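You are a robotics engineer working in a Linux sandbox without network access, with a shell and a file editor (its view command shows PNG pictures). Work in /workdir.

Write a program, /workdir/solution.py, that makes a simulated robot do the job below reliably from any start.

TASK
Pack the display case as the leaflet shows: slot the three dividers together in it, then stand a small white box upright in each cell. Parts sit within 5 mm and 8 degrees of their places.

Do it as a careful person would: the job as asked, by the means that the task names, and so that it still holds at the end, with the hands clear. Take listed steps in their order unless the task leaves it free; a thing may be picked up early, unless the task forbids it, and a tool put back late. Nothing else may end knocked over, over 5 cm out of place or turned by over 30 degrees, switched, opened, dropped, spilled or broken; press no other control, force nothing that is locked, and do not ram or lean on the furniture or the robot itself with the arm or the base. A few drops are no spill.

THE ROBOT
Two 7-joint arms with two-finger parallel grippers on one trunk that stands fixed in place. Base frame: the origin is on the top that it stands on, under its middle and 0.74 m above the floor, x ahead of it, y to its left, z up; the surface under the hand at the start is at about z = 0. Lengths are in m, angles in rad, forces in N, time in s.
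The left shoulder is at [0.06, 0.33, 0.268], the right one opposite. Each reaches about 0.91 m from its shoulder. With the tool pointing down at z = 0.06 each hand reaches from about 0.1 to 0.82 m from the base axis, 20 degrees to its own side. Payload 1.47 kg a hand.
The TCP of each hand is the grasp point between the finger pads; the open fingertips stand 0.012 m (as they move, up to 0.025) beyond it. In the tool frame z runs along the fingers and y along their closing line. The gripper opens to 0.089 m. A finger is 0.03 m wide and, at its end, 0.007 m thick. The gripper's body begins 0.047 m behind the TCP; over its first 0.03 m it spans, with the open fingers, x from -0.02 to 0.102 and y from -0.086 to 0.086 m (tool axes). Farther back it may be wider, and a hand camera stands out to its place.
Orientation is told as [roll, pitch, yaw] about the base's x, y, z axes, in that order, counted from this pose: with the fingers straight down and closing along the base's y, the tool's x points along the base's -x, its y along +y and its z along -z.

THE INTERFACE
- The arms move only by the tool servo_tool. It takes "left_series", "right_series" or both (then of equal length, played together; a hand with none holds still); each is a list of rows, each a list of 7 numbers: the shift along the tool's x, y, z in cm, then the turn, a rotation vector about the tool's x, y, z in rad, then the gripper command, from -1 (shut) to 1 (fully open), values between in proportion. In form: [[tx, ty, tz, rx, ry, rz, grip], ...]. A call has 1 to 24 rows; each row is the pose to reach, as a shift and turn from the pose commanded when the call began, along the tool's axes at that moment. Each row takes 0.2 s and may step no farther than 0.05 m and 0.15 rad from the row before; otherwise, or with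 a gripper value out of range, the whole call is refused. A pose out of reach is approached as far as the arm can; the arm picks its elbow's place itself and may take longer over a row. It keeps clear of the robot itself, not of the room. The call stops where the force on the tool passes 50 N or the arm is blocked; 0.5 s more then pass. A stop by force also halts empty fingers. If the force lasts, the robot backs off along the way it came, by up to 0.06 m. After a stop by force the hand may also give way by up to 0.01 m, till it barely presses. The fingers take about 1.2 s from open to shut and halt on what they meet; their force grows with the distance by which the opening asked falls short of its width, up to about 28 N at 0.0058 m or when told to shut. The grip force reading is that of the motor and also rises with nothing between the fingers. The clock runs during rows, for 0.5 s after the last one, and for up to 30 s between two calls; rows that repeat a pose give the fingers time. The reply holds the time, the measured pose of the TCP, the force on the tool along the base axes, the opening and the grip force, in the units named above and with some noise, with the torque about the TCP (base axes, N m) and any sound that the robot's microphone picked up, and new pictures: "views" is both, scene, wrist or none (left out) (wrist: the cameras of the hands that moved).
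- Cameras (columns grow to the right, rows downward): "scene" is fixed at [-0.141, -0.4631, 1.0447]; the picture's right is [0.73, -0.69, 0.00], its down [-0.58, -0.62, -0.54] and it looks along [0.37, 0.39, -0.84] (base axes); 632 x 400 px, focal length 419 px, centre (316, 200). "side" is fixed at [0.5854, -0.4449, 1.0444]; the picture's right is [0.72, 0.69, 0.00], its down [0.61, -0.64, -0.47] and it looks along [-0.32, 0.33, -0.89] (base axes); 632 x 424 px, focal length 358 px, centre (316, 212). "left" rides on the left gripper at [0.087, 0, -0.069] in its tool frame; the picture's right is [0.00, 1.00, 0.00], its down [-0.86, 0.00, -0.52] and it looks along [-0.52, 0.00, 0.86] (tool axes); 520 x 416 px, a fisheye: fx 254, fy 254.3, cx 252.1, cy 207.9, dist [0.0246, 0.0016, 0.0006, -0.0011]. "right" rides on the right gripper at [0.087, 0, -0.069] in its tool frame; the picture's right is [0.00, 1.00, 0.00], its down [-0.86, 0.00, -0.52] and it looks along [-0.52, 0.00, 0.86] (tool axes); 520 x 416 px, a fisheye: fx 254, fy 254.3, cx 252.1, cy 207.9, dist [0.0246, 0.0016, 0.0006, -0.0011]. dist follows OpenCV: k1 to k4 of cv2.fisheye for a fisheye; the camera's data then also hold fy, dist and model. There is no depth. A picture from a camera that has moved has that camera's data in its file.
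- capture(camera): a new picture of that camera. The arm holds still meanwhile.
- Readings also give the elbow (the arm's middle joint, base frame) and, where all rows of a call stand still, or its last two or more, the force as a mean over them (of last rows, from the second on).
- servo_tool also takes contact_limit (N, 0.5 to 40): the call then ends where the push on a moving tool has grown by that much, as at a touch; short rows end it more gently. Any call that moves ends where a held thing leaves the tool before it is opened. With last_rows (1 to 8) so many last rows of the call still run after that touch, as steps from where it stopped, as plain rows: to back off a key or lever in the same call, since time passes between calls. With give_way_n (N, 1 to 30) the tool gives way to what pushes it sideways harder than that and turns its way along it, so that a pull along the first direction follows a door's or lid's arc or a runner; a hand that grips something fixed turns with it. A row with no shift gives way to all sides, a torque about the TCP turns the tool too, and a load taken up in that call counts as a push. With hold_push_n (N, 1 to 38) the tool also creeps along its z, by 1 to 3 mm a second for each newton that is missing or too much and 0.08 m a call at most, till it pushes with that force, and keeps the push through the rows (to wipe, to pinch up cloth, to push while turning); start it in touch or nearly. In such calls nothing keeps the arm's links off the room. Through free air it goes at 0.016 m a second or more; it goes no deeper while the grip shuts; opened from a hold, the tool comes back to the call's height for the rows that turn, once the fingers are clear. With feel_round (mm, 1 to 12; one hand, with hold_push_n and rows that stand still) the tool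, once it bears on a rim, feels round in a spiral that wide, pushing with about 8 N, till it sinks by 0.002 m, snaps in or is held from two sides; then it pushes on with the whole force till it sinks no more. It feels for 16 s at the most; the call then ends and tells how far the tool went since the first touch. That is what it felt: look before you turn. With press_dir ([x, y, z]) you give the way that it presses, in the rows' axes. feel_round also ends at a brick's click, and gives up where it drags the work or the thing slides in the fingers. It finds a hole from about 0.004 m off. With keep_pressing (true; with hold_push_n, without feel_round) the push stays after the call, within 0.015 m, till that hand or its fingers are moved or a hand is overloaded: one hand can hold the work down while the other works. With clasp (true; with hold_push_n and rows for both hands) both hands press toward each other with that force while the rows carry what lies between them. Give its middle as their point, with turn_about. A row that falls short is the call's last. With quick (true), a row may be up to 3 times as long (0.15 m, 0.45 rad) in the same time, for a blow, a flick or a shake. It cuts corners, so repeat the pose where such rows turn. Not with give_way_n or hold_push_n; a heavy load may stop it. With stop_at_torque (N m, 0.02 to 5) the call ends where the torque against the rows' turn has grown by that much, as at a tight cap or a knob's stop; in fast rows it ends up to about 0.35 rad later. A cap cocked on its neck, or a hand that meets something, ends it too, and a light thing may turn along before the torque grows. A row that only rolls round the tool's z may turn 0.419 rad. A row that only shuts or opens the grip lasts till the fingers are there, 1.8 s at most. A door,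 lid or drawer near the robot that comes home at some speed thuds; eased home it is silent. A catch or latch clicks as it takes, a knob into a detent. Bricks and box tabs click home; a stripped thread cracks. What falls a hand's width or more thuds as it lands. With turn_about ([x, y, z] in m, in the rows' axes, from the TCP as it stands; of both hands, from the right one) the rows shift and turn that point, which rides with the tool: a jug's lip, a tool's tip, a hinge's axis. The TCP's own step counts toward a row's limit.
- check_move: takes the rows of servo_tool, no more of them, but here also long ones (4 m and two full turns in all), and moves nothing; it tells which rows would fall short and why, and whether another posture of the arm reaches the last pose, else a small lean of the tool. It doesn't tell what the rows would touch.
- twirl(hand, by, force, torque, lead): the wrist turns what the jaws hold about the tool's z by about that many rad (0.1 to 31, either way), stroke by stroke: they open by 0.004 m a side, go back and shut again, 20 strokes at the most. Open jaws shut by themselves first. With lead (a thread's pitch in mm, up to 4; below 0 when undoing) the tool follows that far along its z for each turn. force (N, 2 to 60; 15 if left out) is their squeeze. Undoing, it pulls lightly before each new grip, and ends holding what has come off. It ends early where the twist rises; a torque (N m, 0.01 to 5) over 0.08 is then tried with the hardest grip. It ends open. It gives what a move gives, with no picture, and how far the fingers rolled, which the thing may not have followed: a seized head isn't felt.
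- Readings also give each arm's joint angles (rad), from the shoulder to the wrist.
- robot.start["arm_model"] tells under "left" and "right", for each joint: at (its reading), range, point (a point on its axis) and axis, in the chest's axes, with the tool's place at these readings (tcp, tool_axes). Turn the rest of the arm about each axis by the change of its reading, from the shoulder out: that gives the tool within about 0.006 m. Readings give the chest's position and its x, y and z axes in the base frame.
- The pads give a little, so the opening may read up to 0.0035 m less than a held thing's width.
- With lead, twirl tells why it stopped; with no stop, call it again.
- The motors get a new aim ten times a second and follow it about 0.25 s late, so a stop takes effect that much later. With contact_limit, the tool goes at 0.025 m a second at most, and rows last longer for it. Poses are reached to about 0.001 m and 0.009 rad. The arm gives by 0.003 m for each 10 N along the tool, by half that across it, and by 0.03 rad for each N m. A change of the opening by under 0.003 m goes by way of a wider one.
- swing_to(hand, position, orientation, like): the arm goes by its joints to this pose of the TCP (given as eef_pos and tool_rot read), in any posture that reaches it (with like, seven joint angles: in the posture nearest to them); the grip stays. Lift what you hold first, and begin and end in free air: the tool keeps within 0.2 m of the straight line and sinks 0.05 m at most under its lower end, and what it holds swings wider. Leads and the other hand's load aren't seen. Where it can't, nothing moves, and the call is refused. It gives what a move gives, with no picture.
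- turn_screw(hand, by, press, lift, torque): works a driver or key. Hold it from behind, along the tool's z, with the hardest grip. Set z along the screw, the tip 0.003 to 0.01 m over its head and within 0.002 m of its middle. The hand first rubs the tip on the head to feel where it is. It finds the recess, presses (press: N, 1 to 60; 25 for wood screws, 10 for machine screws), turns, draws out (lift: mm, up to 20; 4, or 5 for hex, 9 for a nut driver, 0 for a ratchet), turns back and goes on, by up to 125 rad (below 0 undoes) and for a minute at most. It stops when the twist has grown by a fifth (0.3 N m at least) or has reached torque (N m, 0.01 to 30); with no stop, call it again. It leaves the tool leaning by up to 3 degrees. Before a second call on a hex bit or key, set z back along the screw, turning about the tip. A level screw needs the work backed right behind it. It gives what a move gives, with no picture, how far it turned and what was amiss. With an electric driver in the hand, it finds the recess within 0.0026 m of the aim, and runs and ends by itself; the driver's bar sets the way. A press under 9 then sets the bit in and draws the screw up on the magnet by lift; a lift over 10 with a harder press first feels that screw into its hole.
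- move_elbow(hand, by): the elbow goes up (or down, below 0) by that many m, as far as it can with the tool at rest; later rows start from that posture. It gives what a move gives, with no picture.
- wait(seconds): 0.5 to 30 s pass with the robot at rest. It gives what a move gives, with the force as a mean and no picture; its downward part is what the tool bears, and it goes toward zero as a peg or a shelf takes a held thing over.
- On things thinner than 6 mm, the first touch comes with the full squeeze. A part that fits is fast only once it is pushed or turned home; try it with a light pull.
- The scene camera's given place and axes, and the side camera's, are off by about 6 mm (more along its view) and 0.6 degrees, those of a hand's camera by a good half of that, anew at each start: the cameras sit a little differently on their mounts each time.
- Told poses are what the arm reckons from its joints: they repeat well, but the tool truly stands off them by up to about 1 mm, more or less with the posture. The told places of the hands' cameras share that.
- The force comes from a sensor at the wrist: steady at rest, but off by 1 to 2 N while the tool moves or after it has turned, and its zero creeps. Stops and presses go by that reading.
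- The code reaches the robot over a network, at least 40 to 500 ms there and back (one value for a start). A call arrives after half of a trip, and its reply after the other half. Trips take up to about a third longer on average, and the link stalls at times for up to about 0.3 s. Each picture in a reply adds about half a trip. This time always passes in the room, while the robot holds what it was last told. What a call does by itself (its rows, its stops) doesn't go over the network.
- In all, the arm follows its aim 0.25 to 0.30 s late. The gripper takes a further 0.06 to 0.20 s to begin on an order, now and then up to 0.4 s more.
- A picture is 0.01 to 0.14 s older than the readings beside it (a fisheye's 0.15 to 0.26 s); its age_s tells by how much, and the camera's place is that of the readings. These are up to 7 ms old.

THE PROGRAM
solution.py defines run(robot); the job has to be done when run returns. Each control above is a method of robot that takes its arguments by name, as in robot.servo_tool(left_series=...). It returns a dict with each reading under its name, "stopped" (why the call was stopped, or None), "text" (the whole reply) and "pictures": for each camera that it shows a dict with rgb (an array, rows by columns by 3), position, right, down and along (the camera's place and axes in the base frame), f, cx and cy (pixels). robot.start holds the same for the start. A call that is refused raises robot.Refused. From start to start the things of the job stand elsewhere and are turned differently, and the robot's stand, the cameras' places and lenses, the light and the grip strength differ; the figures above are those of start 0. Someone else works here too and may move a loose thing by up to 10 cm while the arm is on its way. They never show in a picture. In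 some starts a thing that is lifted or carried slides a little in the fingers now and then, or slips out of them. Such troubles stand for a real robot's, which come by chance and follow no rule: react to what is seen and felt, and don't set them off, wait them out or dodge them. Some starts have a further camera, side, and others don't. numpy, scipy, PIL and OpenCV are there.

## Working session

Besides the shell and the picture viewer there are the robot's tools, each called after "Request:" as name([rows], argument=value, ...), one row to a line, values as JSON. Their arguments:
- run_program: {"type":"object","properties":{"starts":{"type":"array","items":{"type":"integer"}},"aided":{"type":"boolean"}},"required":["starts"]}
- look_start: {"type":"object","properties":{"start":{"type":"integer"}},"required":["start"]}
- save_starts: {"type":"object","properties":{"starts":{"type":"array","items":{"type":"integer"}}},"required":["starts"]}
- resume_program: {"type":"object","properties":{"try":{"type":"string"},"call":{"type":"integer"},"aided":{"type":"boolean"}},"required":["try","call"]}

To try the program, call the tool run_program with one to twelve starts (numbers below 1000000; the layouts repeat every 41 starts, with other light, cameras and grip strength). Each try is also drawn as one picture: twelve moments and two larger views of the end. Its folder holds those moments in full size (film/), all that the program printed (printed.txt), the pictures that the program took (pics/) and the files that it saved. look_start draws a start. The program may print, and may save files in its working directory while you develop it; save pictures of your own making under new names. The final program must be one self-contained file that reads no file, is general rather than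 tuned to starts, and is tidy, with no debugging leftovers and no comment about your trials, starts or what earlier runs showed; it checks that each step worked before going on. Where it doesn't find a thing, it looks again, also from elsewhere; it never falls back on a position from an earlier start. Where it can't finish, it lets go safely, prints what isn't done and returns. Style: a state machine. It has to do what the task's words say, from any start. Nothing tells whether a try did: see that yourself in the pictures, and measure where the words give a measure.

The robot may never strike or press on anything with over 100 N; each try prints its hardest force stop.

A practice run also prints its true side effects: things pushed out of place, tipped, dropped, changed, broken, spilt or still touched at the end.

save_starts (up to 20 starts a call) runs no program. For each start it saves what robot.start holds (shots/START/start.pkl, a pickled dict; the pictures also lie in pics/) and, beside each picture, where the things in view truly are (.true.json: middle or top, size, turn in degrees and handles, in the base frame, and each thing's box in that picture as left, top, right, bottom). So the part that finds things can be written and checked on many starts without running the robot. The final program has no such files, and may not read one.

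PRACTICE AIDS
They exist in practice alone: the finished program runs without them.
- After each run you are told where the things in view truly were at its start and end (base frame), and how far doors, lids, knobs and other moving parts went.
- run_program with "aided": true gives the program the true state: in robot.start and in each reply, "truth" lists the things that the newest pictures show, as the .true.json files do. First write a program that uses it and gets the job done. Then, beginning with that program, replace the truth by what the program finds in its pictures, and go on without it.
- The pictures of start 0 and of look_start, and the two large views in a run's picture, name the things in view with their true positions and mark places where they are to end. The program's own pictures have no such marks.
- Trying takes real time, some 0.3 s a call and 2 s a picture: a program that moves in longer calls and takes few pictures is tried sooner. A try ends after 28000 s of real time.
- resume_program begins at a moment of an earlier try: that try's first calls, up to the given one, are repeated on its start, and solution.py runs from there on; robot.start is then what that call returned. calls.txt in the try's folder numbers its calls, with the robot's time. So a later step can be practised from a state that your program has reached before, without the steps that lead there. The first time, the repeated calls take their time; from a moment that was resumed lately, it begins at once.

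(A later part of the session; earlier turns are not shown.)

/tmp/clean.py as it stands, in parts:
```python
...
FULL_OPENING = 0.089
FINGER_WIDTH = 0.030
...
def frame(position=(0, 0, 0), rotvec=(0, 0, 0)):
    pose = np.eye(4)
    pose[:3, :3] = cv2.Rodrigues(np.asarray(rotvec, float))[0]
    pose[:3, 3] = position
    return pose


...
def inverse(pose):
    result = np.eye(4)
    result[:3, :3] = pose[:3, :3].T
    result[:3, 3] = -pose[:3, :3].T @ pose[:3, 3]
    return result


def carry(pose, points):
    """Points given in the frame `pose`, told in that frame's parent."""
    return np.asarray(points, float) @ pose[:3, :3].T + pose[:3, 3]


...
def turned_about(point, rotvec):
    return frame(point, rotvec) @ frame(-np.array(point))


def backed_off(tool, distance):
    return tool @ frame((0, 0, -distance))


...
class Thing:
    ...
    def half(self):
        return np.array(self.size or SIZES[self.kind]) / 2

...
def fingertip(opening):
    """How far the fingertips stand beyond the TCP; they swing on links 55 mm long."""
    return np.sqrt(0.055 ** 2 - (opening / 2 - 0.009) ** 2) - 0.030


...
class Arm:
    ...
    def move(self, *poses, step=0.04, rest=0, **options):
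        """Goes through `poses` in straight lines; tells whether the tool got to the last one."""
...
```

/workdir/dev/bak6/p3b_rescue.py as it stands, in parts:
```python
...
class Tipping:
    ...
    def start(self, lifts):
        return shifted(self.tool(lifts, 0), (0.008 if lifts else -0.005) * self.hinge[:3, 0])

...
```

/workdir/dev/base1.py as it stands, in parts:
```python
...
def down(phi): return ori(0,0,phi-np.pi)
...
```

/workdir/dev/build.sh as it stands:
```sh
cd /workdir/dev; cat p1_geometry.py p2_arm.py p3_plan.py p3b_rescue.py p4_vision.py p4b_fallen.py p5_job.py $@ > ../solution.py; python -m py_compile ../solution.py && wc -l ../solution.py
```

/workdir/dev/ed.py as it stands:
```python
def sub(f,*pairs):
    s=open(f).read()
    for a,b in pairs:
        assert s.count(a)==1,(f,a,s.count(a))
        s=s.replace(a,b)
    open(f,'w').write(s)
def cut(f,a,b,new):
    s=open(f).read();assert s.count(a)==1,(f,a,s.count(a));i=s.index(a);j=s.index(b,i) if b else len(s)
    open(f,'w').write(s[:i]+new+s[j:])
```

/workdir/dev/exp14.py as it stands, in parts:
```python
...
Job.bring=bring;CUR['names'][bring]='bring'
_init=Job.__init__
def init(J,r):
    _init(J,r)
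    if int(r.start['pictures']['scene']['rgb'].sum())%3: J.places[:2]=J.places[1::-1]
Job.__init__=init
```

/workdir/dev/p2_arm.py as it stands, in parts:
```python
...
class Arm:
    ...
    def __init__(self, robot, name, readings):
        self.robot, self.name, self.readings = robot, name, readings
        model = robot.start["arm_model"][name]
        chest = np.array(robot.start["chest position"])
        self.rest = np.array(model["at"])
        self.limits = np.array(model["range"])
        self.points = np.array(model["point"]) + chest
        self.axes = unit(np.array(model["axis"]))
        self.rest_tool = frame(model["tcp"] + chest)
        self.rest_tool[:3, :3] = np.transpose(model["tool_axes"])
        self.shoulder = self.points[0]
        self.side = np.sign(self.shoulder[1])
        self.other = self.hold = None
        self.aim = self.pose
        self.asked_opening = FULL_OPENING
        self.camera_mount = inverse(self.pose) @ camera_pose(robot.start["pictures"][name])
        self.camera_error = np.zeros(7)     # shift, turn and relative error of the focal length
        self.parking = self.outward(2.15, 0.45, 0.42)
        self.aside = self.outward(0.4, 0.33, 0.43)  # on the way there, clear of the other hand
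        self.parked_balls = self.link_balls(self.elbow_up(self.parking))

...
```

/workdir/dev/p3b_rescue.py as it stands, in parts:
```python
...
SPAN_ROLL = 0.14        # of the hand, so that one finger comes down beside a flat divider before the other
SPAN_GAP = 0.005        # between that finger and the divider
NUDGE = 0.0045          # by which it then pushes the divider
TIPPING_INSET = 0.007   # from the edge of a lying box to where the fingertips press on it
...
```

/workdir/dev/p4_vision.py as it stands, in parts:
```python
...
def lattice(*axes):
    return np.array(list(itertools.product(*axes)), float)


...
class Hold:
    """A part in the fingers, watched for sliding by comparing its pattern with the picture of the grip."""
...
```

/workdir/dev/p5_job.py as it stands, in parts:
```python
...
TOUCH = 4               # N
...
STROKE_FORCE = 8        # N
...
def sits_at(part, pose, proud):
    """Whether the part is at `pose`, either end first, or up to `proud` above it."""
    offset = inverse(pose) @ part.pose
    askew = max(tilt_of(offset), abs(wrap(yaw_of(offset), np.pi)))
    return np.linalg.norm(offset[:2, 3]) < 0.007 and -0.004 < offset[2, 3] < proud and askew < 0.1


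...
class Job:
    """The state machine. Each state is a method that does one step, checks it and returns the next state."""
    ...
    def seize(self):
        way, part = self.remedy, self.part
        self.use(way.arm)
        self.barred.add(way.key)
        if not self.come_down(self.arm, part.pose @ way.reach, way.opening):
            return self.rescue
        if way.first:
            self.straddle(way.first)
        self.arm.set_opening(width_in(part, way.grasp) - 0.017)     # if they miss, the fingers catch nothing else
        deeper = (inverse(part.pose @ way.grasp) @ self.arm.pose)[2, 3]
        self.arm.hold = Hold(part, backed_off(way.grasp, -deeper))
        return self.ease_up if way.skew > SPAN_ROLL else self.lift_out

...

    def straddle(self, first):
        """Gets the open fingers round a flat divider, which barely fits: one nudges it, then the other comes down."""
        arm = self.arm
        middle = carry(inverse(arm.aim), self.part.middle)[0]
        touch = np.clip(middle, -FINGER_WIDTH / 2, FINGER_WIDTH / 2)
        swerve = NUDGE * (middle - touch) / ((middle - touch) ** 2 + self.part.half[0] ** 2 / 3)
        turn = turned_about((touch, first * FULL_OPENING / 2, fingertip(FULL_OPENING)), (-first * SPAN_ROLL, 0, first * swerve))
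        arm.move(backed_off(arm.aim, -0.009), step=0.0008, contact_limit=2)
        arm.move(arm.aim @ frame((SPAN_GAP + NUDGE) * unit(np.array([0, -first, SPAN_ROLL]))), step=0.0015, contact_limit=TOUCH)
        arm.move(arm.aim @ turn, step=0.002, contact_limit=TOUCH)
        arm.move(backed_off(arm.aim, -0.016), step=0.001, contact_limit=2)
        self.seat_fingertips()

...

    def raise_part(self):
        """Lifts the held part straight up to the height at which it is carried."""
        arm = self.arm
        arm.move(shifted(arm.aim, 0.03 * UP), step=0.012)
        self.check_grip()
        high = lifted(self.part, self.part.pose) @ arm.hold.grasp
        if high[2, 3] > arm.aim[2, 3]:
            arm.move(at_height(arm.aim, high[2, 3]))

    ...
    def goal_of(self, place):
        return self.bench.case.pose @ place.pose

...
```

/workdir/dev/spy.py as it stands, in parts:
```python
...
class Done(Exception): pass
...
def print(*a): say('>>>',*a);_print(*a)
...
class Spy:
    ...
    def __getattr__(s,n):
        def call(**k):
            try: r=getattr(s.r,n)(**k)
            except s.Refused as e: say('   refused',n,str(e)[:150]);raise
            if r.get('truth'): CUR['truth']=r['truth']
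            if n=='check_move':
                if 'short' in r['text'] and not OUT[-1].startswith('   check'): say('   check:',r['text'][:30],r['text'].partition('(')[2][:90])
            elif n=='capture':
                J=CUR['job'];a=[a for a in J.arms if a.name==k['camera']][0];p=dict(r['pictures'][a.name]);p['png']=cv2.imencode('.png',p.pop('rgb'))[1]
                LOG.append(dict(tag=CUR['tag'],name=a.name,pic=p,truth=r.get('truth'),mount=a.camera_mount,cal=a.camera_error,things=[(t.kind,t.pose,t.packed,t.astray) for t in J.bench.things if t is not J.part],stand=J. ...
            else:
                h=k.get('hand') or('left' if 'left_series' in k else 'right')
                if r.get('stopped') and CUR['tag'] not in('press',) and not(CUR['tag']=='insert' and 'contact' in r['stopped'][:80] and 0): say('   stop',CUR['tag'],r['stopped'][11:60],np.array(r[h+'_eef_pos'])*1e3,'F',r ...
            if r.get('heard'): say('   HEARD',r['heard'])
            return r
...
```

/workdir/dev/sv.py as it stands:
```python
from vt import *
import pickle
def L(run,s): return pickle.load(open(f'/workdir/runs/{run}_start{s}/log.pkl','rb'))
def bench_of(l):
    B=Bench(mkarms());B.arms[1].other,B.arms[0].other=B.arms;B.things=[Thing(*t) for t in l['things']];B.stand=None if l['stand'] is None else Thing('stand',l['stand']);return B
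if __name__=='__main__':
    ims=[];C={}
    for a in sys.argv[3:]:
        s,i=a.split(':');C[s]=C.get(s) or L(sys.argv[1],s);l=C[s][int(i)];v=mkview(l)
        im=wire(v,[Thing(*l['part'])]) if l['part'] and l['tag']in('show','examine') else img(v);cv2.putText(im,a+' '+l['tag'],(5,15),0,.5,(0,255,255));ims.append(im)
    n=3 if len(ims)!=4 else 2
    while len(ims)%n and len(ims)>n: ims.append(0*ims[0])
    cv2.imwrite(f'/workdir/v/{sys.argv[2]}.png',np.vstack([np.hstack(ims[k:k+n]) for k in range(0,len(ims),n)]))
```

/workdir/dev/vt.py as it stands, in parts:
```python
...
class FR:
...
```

Request:
run_program(starts=[126,129,136,167,170], aided=true)

```text
start 126: the program ran to its end; ended at 1134 s after 732 calls; force stops 0; side effects: none; picture: runs/043_start126/film.png
truly, at the start (base frame, m): short divider middle [0.133, 0.1, 0.052], turned -115.0 degrees; long divider middle [0.189, 0.074, 0.052], turned -115.0 degrees; long divider middle [0.246, 0.048, 0.052], turned -115.0 degrees; small white box middle [0.121, -0.182, 0.058], turned -60.0 degrees; small white box middle [0.178, -0.677, 0.058], turned 110.0 degrees; small white box middle [0.211, -0.465, 0.058], turned -76.0 degrees; small white box middle [0.318, -0.644, 0.058], turned -103.0 degrees; small white box middle [0.52, -0.532, 0.058], turned 4.0 degrees; small white box middle [0.52, -0.69, 0.058], turned 89.0 degrees; leaflet middle [0.548, -0.246, 0.133], turned -78.0 degrees; display case middle [0.285, -0.25, 0.04], turned -90.0 degrees; divider stand middle [0.189, 0.074, 0.015], turned -115.0 degrees
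truly, at the end (base frame, m): short divider middle [0.133, 0.1, 0.052], turned -115.0 degrees; long divider middle [0.383, 0.039, 0.002], turned -134.0 degrees; long divider middle [0.245, 0.048, 0.052], turned -115.0 degrees; small white box middle [0.121, -0.182, 0.058], turned -60.0 degrees; small white box middle [0.178, -0.677, 0.058], turned 110.0 degrees; small white box middle [0.211, -0.465, 0.058], turned -76.0 degrees; small white box middle [0.318, -0.644, 0.058], turned -103.0 degrees; small white box middle [0.52, -0.532, 0.058], turned 4.0 degrees; small white box middle [0.52, -0.69, 0.058], turned 89.0 degrees; divider stand middle [0.189, 0.074, 0.015], turned -115.0 degrees; masking tape middle [0.62, 0.32, 0.013], turned -90.0 degrees; leaflet middle [0.548, -0.246, 0.133], turned -78.0 degrees; display case middle [0.285, -0.25, 0.04], turned -90.0 degrees

start 129: the program ran to its end; ended at 1116 s after 751 calls; force stops 0; side effects: none; picture: runs/043_start129/film.png
truly, at the start (base frame, m): short divider middle [0.19, 0.313, 0.052], turned -85.0 degrees; long divider middle [0.252, 0.318, 0.052], turned -85.0 degrees; long divider middle [0.314, 0.323, 0.052], turned -85.0 degrees; small white box middle [0.095, -0.203, 0.058], turned 167.0 degrees; small white box middle [0.227, -0.455, 0.058], turned 94.0 degrees; small white box middle [0.213, -0.275, 0.058], turned -93.0 degrees; small white box middle [0.393, -0.444, 0.058], turned 97.0 degrees; small white box middle [0.448, -0.156, 0.058], turned 34.0 degrees; small white box middle [0.379, -0.295, 0.058], turned -78.0 degrees; leaflet middle [0.619, -0.03, 0.133], turned -90.0 degrees; display case middle [0.285, -0.05, 0.04], turned -90.0 degrees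; divider stand middle [0.252, 0.318, 0.015], turned -85.0 degrees
truly, at the end (base frame, m): short divider middle [0.459, 0.484, 0.002], turned 139.0 degrees; long divider middle [0.252, 0.318, 0.052], turned -85.0 degrees; long divider middle [0.314, 0.323, 0.052], turned -85.0 degrees; small white box middle [0.095, -0.203, 0.058], turned 167.0 degrees; small white box middle [0.227, -0.455, 0.058], turned 94.0 degrees; small white box middle [0.213, -0.275, 0.058], turned -93.0 degrees; small white box middle [0.393, -0.444, 0.058], turned 97.0 degrees; small white box middle [0.448, -0.156, 0.058], turned 34.0 degrees; small white box middle [0.379, -0.295, 0.058], turned -78.0 degrees; masking tape middle [0.62, 0.52, 0.013], turned -90.0 degrees; divider stand middle [0.252, 0.318, 0.015], turned -85.0 degrees

start 136: the program ran to its end; ended at 1143 s after 757 calls; force stops 0; side effects: none; picture: runs/043_start136/film.png
truly, at the start (base frame, m): short divider middle [0.178, 0.255, 0.052], turned -98.0 degrees; long divider middle [0.24, 0.247, 0.052], turned -98.0 degrees; long divider middle [0.301, 0.238, 0.052], turned -98.0 degrees; small white box middle [0.092, -0.148, 0.058], turned -55.0 degrees; small white box middle [0.116, -0.524, 0.058], turned 153.0 degrees; small white box middle [0.409, -0.377, 0.058], turned 84.0 degrees; small white box middle [0.211, -0.412, 0.058], turned 16.0 degrees; small white box middle [0.281, -0.288, 0.058], turned -170.0 degrees; small white box middle [0.394, -0.563, 0.058], turned 40.0 degrees; leaflet middle [0.534, -0.063, 0.133], turned -89.0 degrees; display case middle [0.285, -0.05, 0.04], turned -90.0 degrees
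truly, at the end (base frame, m): short divider middle [0.459, 0.485, 0.002], turned 137.0 degrees; long divider middle [0.24, 0.247, 0.052], turned -98.0 degrees; long divider middle [0.301, 0.238, 0.052], turned -98.0 degrees; small white box middle [0.092, -0.148, 0.058], turned -55.0 degrees; small white box middle [0.116, -0.524, 0.058], turned 153.0 degrees; small white box middle [0.409, -0.377, 0.058], turned 84.0 degrees; small white box middle [0.211, -0.412, 0.058], turned 16.0 degrees; small white box middle [0.281, -0.288, 0.058], turned -170.0 degrees; small white box middle [0.394, -0.563, 0.058], turned 40.0 degrees; masking tape middle [0.62, 0.52, 0.013], turned -90.0 degrees; divider stand middle [0.24, 0.247, 0.015], turned -98.0 degrees

start 167: the program ran to its end; ended at 1135 s after 741 calls; force stops 0; side effects: none; picture: runs/043_start167/film.png
truly, at the start (base frame, m): short divider middle [0.133, 0.1, 0.052], turned -115.0 degrees; long divider middle [0.189, 0.074, 0.052], turned -115.0 degrees; long divider middle [0.246, 0.048, 0.052], turned -115.0 degrees; small white box middle [0.121, -0.182, 0.058], turned -60.0 degrees; small white box middle [0.178, -0.677, 0.058], turned 110.0 degrees; small white box middle [0.211, -0.465, 0.058], turned -76.0 degrees; small white box middle [0.318, -0.644, 0.058], turned -103.0 degrees; small white box middle [0.52, -0.532, 0.058], turned 4.0 degrees; small white box middle [0.52, -0.69, 0.058], turned 89.0 degrees; leaflet middle [0.548, -0.246, 0.133], turned -78.0 degrees; display case middle [0.285, -0.25, 0.04], turned -90.0 degrees; divider stand middle [0.189, 0.074, 0.015], turned -115.0 degrees
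truly, at the end (base frame, m): short divider middle [0.381, 0.04, 0.002], turned -134.0 degrees; long divider middle [0.189, 0.074, 0.052], turned -115.0 degrees; long divider middle [0.246, 0.048, 0.052], turned -115.0 degrees; small white box middle [0.121, -0.182, 0.058], turned -60.0 degrees; small white box middle [0.178, -0.677, 0.058], turned 110.0 degrees; small white box middle [0.211, -0.465, 0.058], turned -76.0 degrees; small white box middle [0.318, -0.644, 0.058], turned -103.0 degrees; small white box middle [0.52, -0.532, 0.058], turned 4.0 degrees; small white box middle [0.52, -0.69, 0.058], turned 89.0 degrees; divider stand middle [0.189, 0.074, 0.015], turned -115.0 degrees; display case middle [0.285, -0.25, 0.04], turned -90.0 degrees; leaflet middle [0.548, -0.246, 0.133], turned -78.0 degrees; masking tape middle [0.62, 0.32, 0.013], turned -90.0 degrees

start 170: the program ran to its end; ended at 1162 s after 777 calls; force stops 0; side effects: none; picture: runs/043_start170/film.png
truly, at the start (base frame, m): short divider middle [0.19, 0.313, 0.052], turned -85.0 degrees; long divider middle [0.252, 0.318, 0.052], turned -85.0 degrees; long divider middle [0.314, 0.323, 0.052], turned -85.0 degrees; small white box middle [0.096, -0.203, 0.058], turned 167.0 degrees; small white box middle [0.227, -0.455, 0.058], turned 94.0 degrees; small white box middle [0.213, -0.275, 0.058], turned -93.0 degrees; small white box middle [0.393, -0.444, 0.058], turned 97.0 degrees; small white box middle [0.448, -0.156, 0.058], turned 34.0 degrees; small white box middle [0.38, -0.294, 0.058], turned -78.0 degrees; leaflet middle [0.619, -0.03, 0.133], turned -90.0 degrees; display case middle [0.285, -0.05, 0.04], turned -90.0 degrees
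truly, at the end (base frame, m): short divider middle [0.191, 0.313, 0.052], turned -85.0 degrees; long divider middle [0.252, 0.318, 0.052], turned -85.0 degrees; long divider middle [0.464, 0.482, 0.002], turned 133.0 degrees; small white box middle [0.096, -0.203, 0.058], turned 167.0 degrees; small white box middle [0.227, -0.455, 0.058], turned 94.0 degrees; small white box middle [0.213, -0.275, 0.058], turned -93.0 degrees; small white box middle [0.393, -0.444, 0.058], turned 97.0 degrees; small white box middle [0.448, -0.156, 0.058], turned 34.0 degrees; small white box middle [0.38, -0.294, 0.058], turned -78.0 degrees; masking tape middle [0.62, 0.52, 0.013], turned -90.0 degrees; divider stand middle [0.252, 0.318, 0.015], turned -85.0 degrees
```

```bash
cd /workdir/runs; cat 043_*/out.txt | grep "^T " | awk '{n[$2" "$3]++; k[$2" "$3]+=$4;n[$2]++; k[$2]+=$4} END{for(x in n) print x": "k[x]"/"n[x]}' | sort | tr '\n' ';'; echo; grep "^T [BDE] [0-9]* 0" 043_*/out.txt | cut -c10-12,23- | head -30
```

```text
A 0: 6/6;A 40: 13/15;A 60: 6/8;A 80: 6/6;A: 31/35;B 0: 12/13;B 40: 9/10;B 60: 8/8;B 80: 2/2;B: 31/33;C 0: 10/10;C 40: 8/9;C 60: 5/8;C 80: 3/3;C: 26/30;D 0: 9/11;D 40: 10/10;D 60: 7/7;D 80: 6/7;D: 32/35;E 0: 7/7;E 40: 11/11;E 60: 8/8;E 80: 6/8;E: 32/34;
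126 D 80 0 1.0 0.9 0.5 0.3 0.1 8.5 87.8 71.1
126 B 0 0 1.0 2.1 2.3 0.1 0.3 7.4 87.8 77.7
136 D 0 0 1.0 2.3 2.5 0.4 -0.0 7.8 87.6 71.3
136 D 0 0 1.0 2.3 2.5 0.3 0.1 7.7 87.9 71.6
167 B 40 0 1.0 2.6 2.6 0.7 0.7 8.3 74.8 71.2
170 E 80 0 1.0 2.8 3.6 0.6 2.0 9.0 78.0 71.5
170 E 80 0 1.0 2.2 3.2 0.6 1.8 9.5 80.1 70.7
```

```bash
cd /workdir/dev; python - <<'E'
from ed import *
cut('p5_job.py','    def straddle(self, first):','    def raise_part(self):','''    def straddle(self, way):
        """Gets the open fingers round a flat divider, which barely fits: one nudges it, then the other comes down.

        The hand swerves as the divider does, and ends level where a finger has to get right down to the bench.
        """
        arm, part, first, tip = self.arm, self.part, way.first, fingertip(FULL_OPENING)
        middle = carry(inverse(arm.aim), part.middle)[0]
        touch = np.clip(middle, -FINGER_WIDTH / 2, FINGER_WIDTH / 2)
        swerve = first * NUDGE * (middle - touch) / ((middle - touch) ** 2 + part.half[0] ** 2 / 3)
        on_bench = carry(part.pose @ way.grasp, lattice([0], (-part.half[2], part.half[2]), [tip]))[:, 2].min() < 0.005
        skew = on_bench * np.clip(np.arcsin(arm.aim[2, 1]) + first * SPAN_ROLL, -0.37, 0.37)
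        turn = turned_about((touch, first * FULL_OPENING / 2, tip), (skew - first * SPAN_ROLL, 0, swerve))
        nudge = frame(turn[:3, :3] @ (0, -first * (SPAN_GAP + NUDGE), -0.0003))
        arm.move(backed_off(arm.aim, -0.009), step=0.0008, contact_limit=2)
        arm.move(arm.aim @ nudge, step=0.0015, contact_limit=TOUCH)
        arm.move(backed_off(arm.aim @ turn, 0.003), step=0.004, contact_limit=TOUCH)
        if not arm.move(backed_off(arm.aim, -0.016 - abs(skew) * FULL_OPENING), step=0.001, contact_limit=2) and on_bench:
            arm.move(arm.aim, rest=4, hold_push_n=STROKE_FORCE)
            arm.aim = arm.pose

''')
sub('p5_job.py',("self.straddle(way.first)","self.straddle(way)"),("""        deeper = (inverse(part.pose @ way.grasp) @ self.arm.pose)[2, 3]
        self.arm.hold = Hold(part, backed_off(way.grasp, -deeper))
""","""        self.arm.hold = Hold(part, inverse(part.pose) @ self.arm.pose if way.first else way.grasp)
"""))
sub('p3b_rescue.py',("NUDGE = 0.0045 ","NUDGE = 0.0035 "))
E
cat > mkres.py <<'E'
# args: run start logindex -> res.py, which resumes at judge after that picture; prints the call number
from sv import *
run,s,i=sys.argv[1],sys.argv[2],int(sys.argv[3]);Lg=L(run,s);l=Lg[i];cal={x['name']:x['cal'].tolist() for x in Lg[:i+1]}
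for x in Lg[17:]: cal[x['name']]=x['cal'].tolist()
mount={x['name']:x['mount'].tolist() for x in Lg}
def plain(o): return {k:plain(v) for k,v in o.items()} if isinstance(o,dict) else np.asarray(o).tolist()
D=dict(cal=cal,mount=mount,things=[(k,P.tolist(),bool(p),bool(a)) for k,P,p,a in l['things']],stand=l['stand'].tolist(),part=(l['part'][0],l['part'][1].tolist()),rd=plain(l['rd']),model=plain(FR.start['arm_model']),chest=plain(FR.start['chest position']))
open('res.py','w').write('RES='+repr(D)+'''
_init=Job.__init__
def init(J,r):
    r.start={**RES['rd'],**r.start,'arm_model':RES['model'],'chest position':RES['chest'],'pictures':{n:r.r.capture(camera=n)['pictures'][n] for n in('left','right')}}
    _init(J,r);J.calibrated=True
    for a in J.arms: a.camera_error=np.array(RES['cal'][a.name]);a.camera_mount=np.array(RES['mount'][a.name])
    J.arm=min(J.arms,key=lambda a:a.parked)
    J.bench.things=[Thing(k,np.array(P),p,a) for k,P,p,a in RES['things']];J.bench.stand=Thing('stand',np.array(RES['stand']))
    for pl in J.places: pl.part=next((t for t in J.bench.things if t.packed and t.kind==pl.kind and sits_at(t,J.goal_of(pl),.01)),None)
    J.part=Thing(RES['part'][0],np.array(RES['part'][1]),astray=True);J.bench.things.append(J.part);J.place=next(p for p in J.places if not p.part);J.first=J.part
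Job.__init__=init;Job.raise_hands=lambda J:J.examine
_pr=Job.press
def pr(J):
    r=_pr(J)
    if not any(t.astray for t in J.bench.things): raise Done('ok')
    return r
Job.press=pr;CUR['names'][pr]='press';CUR['limit']=600
''')
caps=[c.split()[0] for c in open(f'/workdir/runs/{run}_start{s}/calls.txt') if 'capture' in c];print('call',caps[i])
E
python mkres.py 039 124 52; sh build.sh spy.py res.py
```

```text
call 328
2639 ../solution.py
```

```bash
cd /workdir/dev; ls; cat build.sh; cat res.py; cat mkres.py; wc -l p*.py
```

```text
aided.py
bak6
bak7
bak8
bak9
base0.py
base1.py
build.sh
cam.py
e1.py
e2.py
e3.py
e4.py
e5.py
e6.py
e7.py
e8.py
ed.py
exp1.py
exp10.py
exp11.py
exp12.py
exp13.py
exp14.py
exp2.py
exp3.py
exp4.py
exp5.py
exp6.py
exp7.py
exp8.py
exp9.py
kin0.py
layouts.py
logs.py
meas.py
mk_fall.py
mk_pick.py
mkres.py
mont.py
o.sh
o2.sh
o3.sh
o4.sh
p1_geometry.py
p2_arm.py
p3_plan.py
p3b_rescue.py
p4_vision.py
p4b_fallen.py
p5_job.py
p5_job_v3.py
p5_job_v4.py
probe.py
res.py
spy.py
sv.py
t2.py
t_b1.py
t_c1.py
t_cal.py
t_drag.py
t_dry.py
t_f1.py
t_f2.py
t_f3.py
t_find.py
t_g1.py
t_h1.py
t_i1.py
t_k1.py
t_k2.py
t_k3.py
t_m1.py
t_m2.py
t_m3.py
t_meas.py
t_n1.py
t_n2.py
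t_o1.py
t_o10.py
t_o2.py
t_o3.py
t_o4.py
t_o5.py
t_o6.py
t_o7.py
t_o8.py
t_o9.py
t_p1.py
t_plan.py
t_probe.py
t_q.py
t_q2.py
t_r1.py
t_s1.py
t_s2.py
t_s3.py
t_sl.py
t_x1.py
t_x2.py
truth.py
vt.py
cd /workdir/dev; cat p1_geometry.py p2_arm.py p3_plan.py p3b_rescue.py p4_vision.py p4b_fallen.py p5_job.py $@ > ../solution.py; python -m py_compile ../solution.py && wc -l ../solution.py
RES={'cal': {'right': [0.0012141616359906823, -0.001600738307097065, 0.000452796464350111, 0.0016598410370966819, -0.002357493855397189, -0.0031369869127031457, -0.002882577886762503], 'left': [0.0005145076118258558, -0.002326120904645234, -0.0058230568717489144, -0.0054420691491929825, 0.006907374046694267, 0.00144000786319847, -0.00033560198168815794]}, 'mount': {'right': [[0.00020000000000012247, -0.8561, -0.5168, 0.08679999999999999], [1.0, 1.0484201247500491e-16, 0.00030000000000006324, 0.0002999999999999895], [-0.0003, -0.5168, 0.8561, -0.06940000000000002], [0.0, 0.0, 0.0, 1.0]], 'left': [[0.0008000000000001226, -0.8564, -0.5164, 0.08639999999999999], [1.0, 0.00030000000000010487, 0.0011000000000000634, -0.00029999999999996696], [-0.0008, -0.5164, 0.8564, -0.07], [0.0, 0.0, 0.0, 1.0]]}, 'things': [('case', [[0.0009624244057046566, 0.9999995368695244, 0.0, 0.28523403925416246], [-0.9999995368695244, 0.0009624244057046574, 0.0, 0.25017582637377633], [0.0, 0.0, 0.9999999999999998, 0.04], [0.0, 0.0, 0.0, 1.0]], False, False), ('leaflet', [[-0.03255537916556798, 0.8818651632183987, 0.47037642499297627, 0.5770540540540541], [-0.9994699331582647, -0.028724680762291985, -0.015321404234544244, 0.23213513513513626], [0.0, -0.470625888171158, 0.8823328586101215, 0.13102642950360302], [0.0, 0.0, 0.0, 1.0]], False, False), ('long divider', [[-0.21993863965895014, 0.9755137081481584, 0.0, 0.36600565942899566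], [-0.9755137081481584, -0.21993863965895014, 0.0, 0.5592209471982895], [0.0, 0.0, 1.0, 0.052], [0.0, 0.0, 0.0, 1.0]], False, False), ('box', [[0.9488745803175187, 0.31565333964216624, 0.0, 0.1617712585034017], [-0.31565333964216624, 0.9488745803175187, 0.0, 0.0059056122448988505], [0.0, 0.0, 1.0, 0.0575], [0.0, 0.0, 0.0, 1.0]], False, False), ('box', [[-0.9625599087432142, 0.27106903563530677, 0.0, 0.1081128268283443], [-0.27106903563530677, -0.9625599087432142, 0.0, -0.1622406688139441], [0.0, 0.0, 1.0, 0.0575], [0.0, 0.0, 0.0, 1.0]], False, False), ('box', [[0.07855667732715164, 0.9969096490892833, 0.0, 0.442542307692308], [-0.9969096490892833, 0.07855667732715164, 0.0, 0.12854615384615492], [0.0, 0.0, 1.0, 0.0575], [0.0, 0.0, 0.0, 1.0]], False, False), ('box', [[0.3340182200968216, 0.9425666176156203, 0.0, 0.435996296296297], [-0.9425666176156203, 0.3340182200968216, 0.0, -0.0900370370370362], [0.0, 0.0, 0.9999999999999999, 0.0575], [0.0, 0.0, 0.0, 1.0]], False, False), ('box', [[-0.13535837878349247, 0.9907967043208735, 0.0, 0.3198428571428577], [-0.9907967043208735, -0.13535837878349247, 0.0, -0.2242999999999992], [0.0, 0.0, 1.0, 0.0575], [0.0, 0.0, 0.0, 1.0]], False, False), ('box', [[0.34574028724986156, 0.9383302477125968, 0.0, 0.32515433403805527], [-0.9383302477125968, 0.34574028724986156, 0.0, -0.008197145877377562], [0.0, 0.0, 1.0, 0.0575], [0.0, 0.0, 0.0, 1.0]], False, False), ('short divider', [[-0.9999995368695244, 0.0009624244057044729, 0.0, 0.2852340392541624], [-0.0009624244057044736, -0.9999995368695244, 0.0, 0.2501758263737764], [0.0, 0.0, 0.9999999999999998, 0.04699999999999999], [0.0, 0.0, 0.0, 1.0]], True, False)], 'stand': [[-0.21993863965895014, 0.9755137081481584, 0.0, 0.30552380952380986], [-0.9755137081481584, -0.21993863965895014, 0.0, 0.5728571428571444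], [0.0, 0.0, 1.0, 0.052], [0.0, 0.0, 0.0, 1.0]], 'part': ('long divider', [[-0.2096533900410681, 0.9777546594024351, -0.006425111758988177, 0.30826977250998605], [-0.9777737245066485, -0.20963498450204138, 0.0034230012016561668, 0.5726448830043119], [0.0019999271700400843, 0.006999949260999191, 0.9999735001497089, 0.18916038207092495], [0.0, 0.0, 0.0, 1.0]]), 'rd': {'stopped': None, 'clock': 576.8, 'left_eef_pos': [0.3946, 0.4229, 0.3346], 'left_tool_rot': [0.002, -0.204, -2.868], 'left_force': [-0.3, 0.3, 0.3], 'left_moment': [-0.03, -0.06, 0.01], 'left_width': 0.0889, 'left_gripper_force': 0.0, 'left_joint angles': [-0.293, -0.271, 0.017, 1.986, 0.005, 1.63, -0.002], 'left_elbow': [0.0339, 0.3209, 0.5643], 'right_eef_pos': [-0.1856, -0.7063, 0.4202], 'right_tool_rot': [0.0, -0.001, 0.995], 'right_force': [0.3, 0.5, 1.3], 'right_moment': [-0.07, 0.05, 0.0], 'right_width': 0.0, 'right_gripper_force': 18.2, 'right_joint angles': [-1.997, -0.049, -0.145, 1.541, -0.007, 1.649, 0.003], 'right_elbow': [0.038, -0.361, 0.563], 'chest position': [0.0002, 0.0001, 0.2679], 'chest axes': [[1.0, 0.0, 0.0], [0.0, 1.0, 0.0], [0.0, 0.0, 1.0]], "right joints allow a turn about the tool's z of": [2.967, -2.967], "left joints allow a turn about the tool's z of": [3.142, -3.142], 'left_mean force': [-0.34, 0.33, 0.3], 'right_mean force': [0.33, 0.28, 1.41], 'stopped in row 11 (right hand)': "the force on the tool changed by as much as was asked; the commanded pose now lies on the row's line, as far along as the tool got"}, 'model': {'left': {'at': [1.7949, -0.70703, -1.41284, 1.89962, -0.70599, 1.42017, -2.58379], 'range': [[-3.05433, 3.05433], [-2.02458, 2.05949], [-3.05433, 3.05433], [-0.05236, 3.15905], [-3.05433, 3.05433], [-1.65806, 3.10669], [-3.05433, 3.05433]], 'point': [[0.06, 0.33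, 0.0], [0.06, 0.33, 0.0], [0.1023, 0.5156, 0.2228], [0.1514, 0.4979, 0.2282], [0.473, 0.357, 0.2355], [0.473, 0.357, 0.2355], [0.5376, 0.3168, 0.1386]], 'axis': [[0.0, 0.0, -1.0], [0.975, -0.2222, 0.0], [-0.1443, -0.6333, -0.7603], [0.3202, 0.6971, -0.6415], [-0.8395, 0.5226, 0.1488], [0.5285, 0.8489, 0.0001], [-0.0011, 0.0006, 1.0]], 'slides': [False, False, False, False, False, False, False], 'tcp': [0.5378, 0.3167, -0.0112], 'tool_axes': [[-1.0, -0.0011, -0.0011], [-0.0011, 1.0, -0.0006], [0.0011, -0.0006, -1.0]]}, 'right': {'at': [1.53502, -1.08228, -1.04214, 2.22023, -0.87005, 1.64218, -2.36684], 'range': [[-3.05433, 3.05433], [-2.02458, 2.05949], [-3.05433, 3.05433], [-0.05236, 3.15905], [-3.05433, 3.05433], [-1.65806, 3.10669], [-3.05433, 3.05433]], 'point': [[0.06, -0.33, 0.0], [0.06, -0.33, 0.0], [0.0508, -0.5886, 0.1375], [0.0965, -0.5778, 0.1609], [0.3796, -0.3837, 0.2351], [0.3796, -0.3837, 0.2351], [0.4339, -0.3306, 0.1381]], 'axis': [[0.0, 0.0, 1.0], [-0.9994, 0.0357, 0.0], [-0.0315, -0.8825, 0.4693], [-0.4897, 0.423, 0.7624], [0.713, 0.6975, 0.0709], [-0.6993, 0.7148, 0.0001], [-0.0003, -0.0002, -1.0]], 'slides': [False, False, False, False, False, False, False], 'tcp': [0.4339, -0.3306, -0.0117], 'tool_axes': [[-1.0, 0.0004, 0.0003], [0.0004, 1.0, -0.0002], [-0.0003, -0.0002, -1.0]]}}, 'chest': [0.0002, 0.0001, 0.2679]}
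_init=Job.__init__
def init(J,r):
    r.start={**RES['rd'],**r.start,'arm_model':RES['model'],'chest position':RES['chest'],'pictures':{n:r.r.capture(camera=n)['pictures'][n] for n in('left','right')}}
    _init(J,r);J.calibrated=True
    for a in J.arms: a.camera_error=np.array(RES['cal'][a.name]);a.camera_mount=np.array(RES['mount'][a.name])
    J.arm=min(J.arms,key=lambda a:a.parked)
    J.bench.things=[Thing(k,np.array(P),p,a) for k,P,p,a in RES['things']];J.bench.stand=Thing('stand',np.array(RES['stand']))
    for pl in J.places: pl.part=next((t for t in J.bench.things if t.packed and t.kind==pl.kind and sits_at(t,J.goal_of(pl),.01)),None)
    J.part=Thing(RES['part'][0],np.array(RES['part'][1]),astray=True);J.bench.things.append(J.part);J.place=next(p for p in J.places if not p.part);J.first=J.part
Job.__init__=init;Job.raise_hands=lambda J:J.examine
_pr=Job.press
def pr(J):
    r=_pr(J)
    if not any(t.astray for t in J.bench.things): raise Done('ok')
    return r
Job.press=pr;CUR['names'][pr]='press';CUR['limit']=600
# args: run start logindex -> res.py, which resumes at judge after that picture; prints the call number
from sv import *
run,s,i=sys.argv[1],sys.argv[2],int(sys.argv[3]);Lg=L(run,s);l=Lg[i];cal={x['name']:x['cal'].tolist() for x in Lg[:i+1]}
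for x in Lg[17:]: cal[x['name']]=x['cal'].tolist()
mount={x['name']:x['mount'].tolist() for x in Lg}
def plain(o): return {k:plain(v) for k,v in o.items()} if isinstance(o,dict) else np.asarray(o).tolist()
D=dict(cal=cal,mount=mount,things=[(k,P.tolist(),bool(p),bool(a)) for k,P,p,a in l['things']],stand=l['stand'].tolist(),part=(l['part'][0],l['part'][1].tolist()),rd=plain(l['rd']),model=plain(FR.start['arm_model']),chest=plain(FR.start['chest position']))
open('res.py','w').write('RES='+repr(D)+'''
_init=Job.__init__
def init(J,r):
    r.start={**RES['rd'],**r.start,'arm_model':RES['model'],'chest position':RES['chest'],'pictures':{n:r.r.capture(camera=n)['pictures'][n] for n in('left','right')}}
    _init(J,r);J.calibrated=True
    for a in J.arms: a.camera_error=np.array(RES['cal'][a.name]);a.camera_mount=np.array(RES['mount'][a.name])
    J.arm=min(J.arms,key=lambda a:a.parked)
    J.bench.things=[Thing(k,np.array(P),p,a) for k,P,p,a in RES['things']];J.bench.stand=Thing('stand',np.array(RES['stand']))
    for pl in J.places: pl.part=next((t for t in J.bench.things if t.packed and t.kind==pl.kind and sits_at(t,J.goal_of(pl),.01)),None)
    J.part=Thing(RES['part'][0],np.array(RES['part'][1]),astray=True);J.bench.things.append(J.part);J.place=next(p for p in J.places if not p.part);J.first=J.part
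Job.__init__=init;Job.raise_hands=lambda J:J.examine
_pr=Job.press
def pr(J):
    r=_pr(J)
    if not any(t.astray for t in J.bench.things): raise Done('ok')
    return r
Job.press=pr;CUR['names'][pr]='press';CUR['limit']=600
''')
caps=[c.split()[0] for c in open(f'/workdir/runs/{run}_start{s}/calls.txt') if 'capture' in c];print('call',caps[i])
   189 p1_geometry.py
   253 p2_arm.py
   236 p3_plan.py
   283 p3b_rescue.py
   522 p4_vision.py
   186 p4b_fallen.py
   861 p5_job.py
   445 p5_job_v3.py
   470 p5_job_v4.py
    18 probe.py
  3463 total
```

Request:
resume_program(try="039_start124", call=328, aided=true)

```text
start 124: the program ran to its end; ended at 682 s after 61 calls; force stops 0; side effects: cross divider is still touched; picture: runs/044_start124/film.png
truly, at the start (base frame, m): short divider middle [0.246, 0.586, 0.052], turned -103.0 degrees; long divider middle [0.306, 0.573, 0.052], turned -103.0 degrees; long divider middle [0.366, 0.559, 0.052], turned -103.0 degrees; small white box middle [0.162, 0.007, 0.058], turned -18.0 degrees; small white box middle [0.107, -0.162, 0.058], turned 16.0 degrees; small white box middle [0.325, -0.009, 0.058], turned -70.0 degrees; small white box middle [0.319, -0.225, 0.058], turned 82.0 degrees; small white box middle [0.442, 0.128, 0.058], turned -85.0 degrees; small white box middle [0.435, -0.09, 0.058], turned -70.0 degrees; leaflet middle [0.605, 0.224, 0.133], turned -92.0 degrees; divider stand middle [0.306, 0.573, 0.015], turned -103.0 degrees; display case middle [0.285, 0.25, 0.04], turned -90.0 degrees
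truly, at the end (base frame, m): short divider middle [0.283, 0.251, 0.047], turned 0.0 degrees; long divider middle [0.418, 0.337, 0.017], turned -86.0 degrees; long divider middle [0.313, 0.25, 0.147], turned -90.0 degrees; small white box middle [0.162, 0.007, 0.058], turned -18.0 degrees; small white box middle [0.107, -0.162, 0.058], turned 16.0 degrees; small white box middle [0.325, -0.009, 0.058], turned -70.0 degrees; small white box middle [0.319, -0.225, 0.058], turned 82.0 degrees; small white box middle [0.442, 0.128, 0.058], turned -85.0 degrees; small white box middle [0.435, -0.09, 0.058], turned -70.0 degrees; display case middle [0.284, 0.251, 0.04], turned -90.0 degrees; leaflet middle [0.605, 0.224, 0.133], turned -92.0 degrees; divider stand middle [0.308, 0.572, 0.015], turned -102.0 degrees
```

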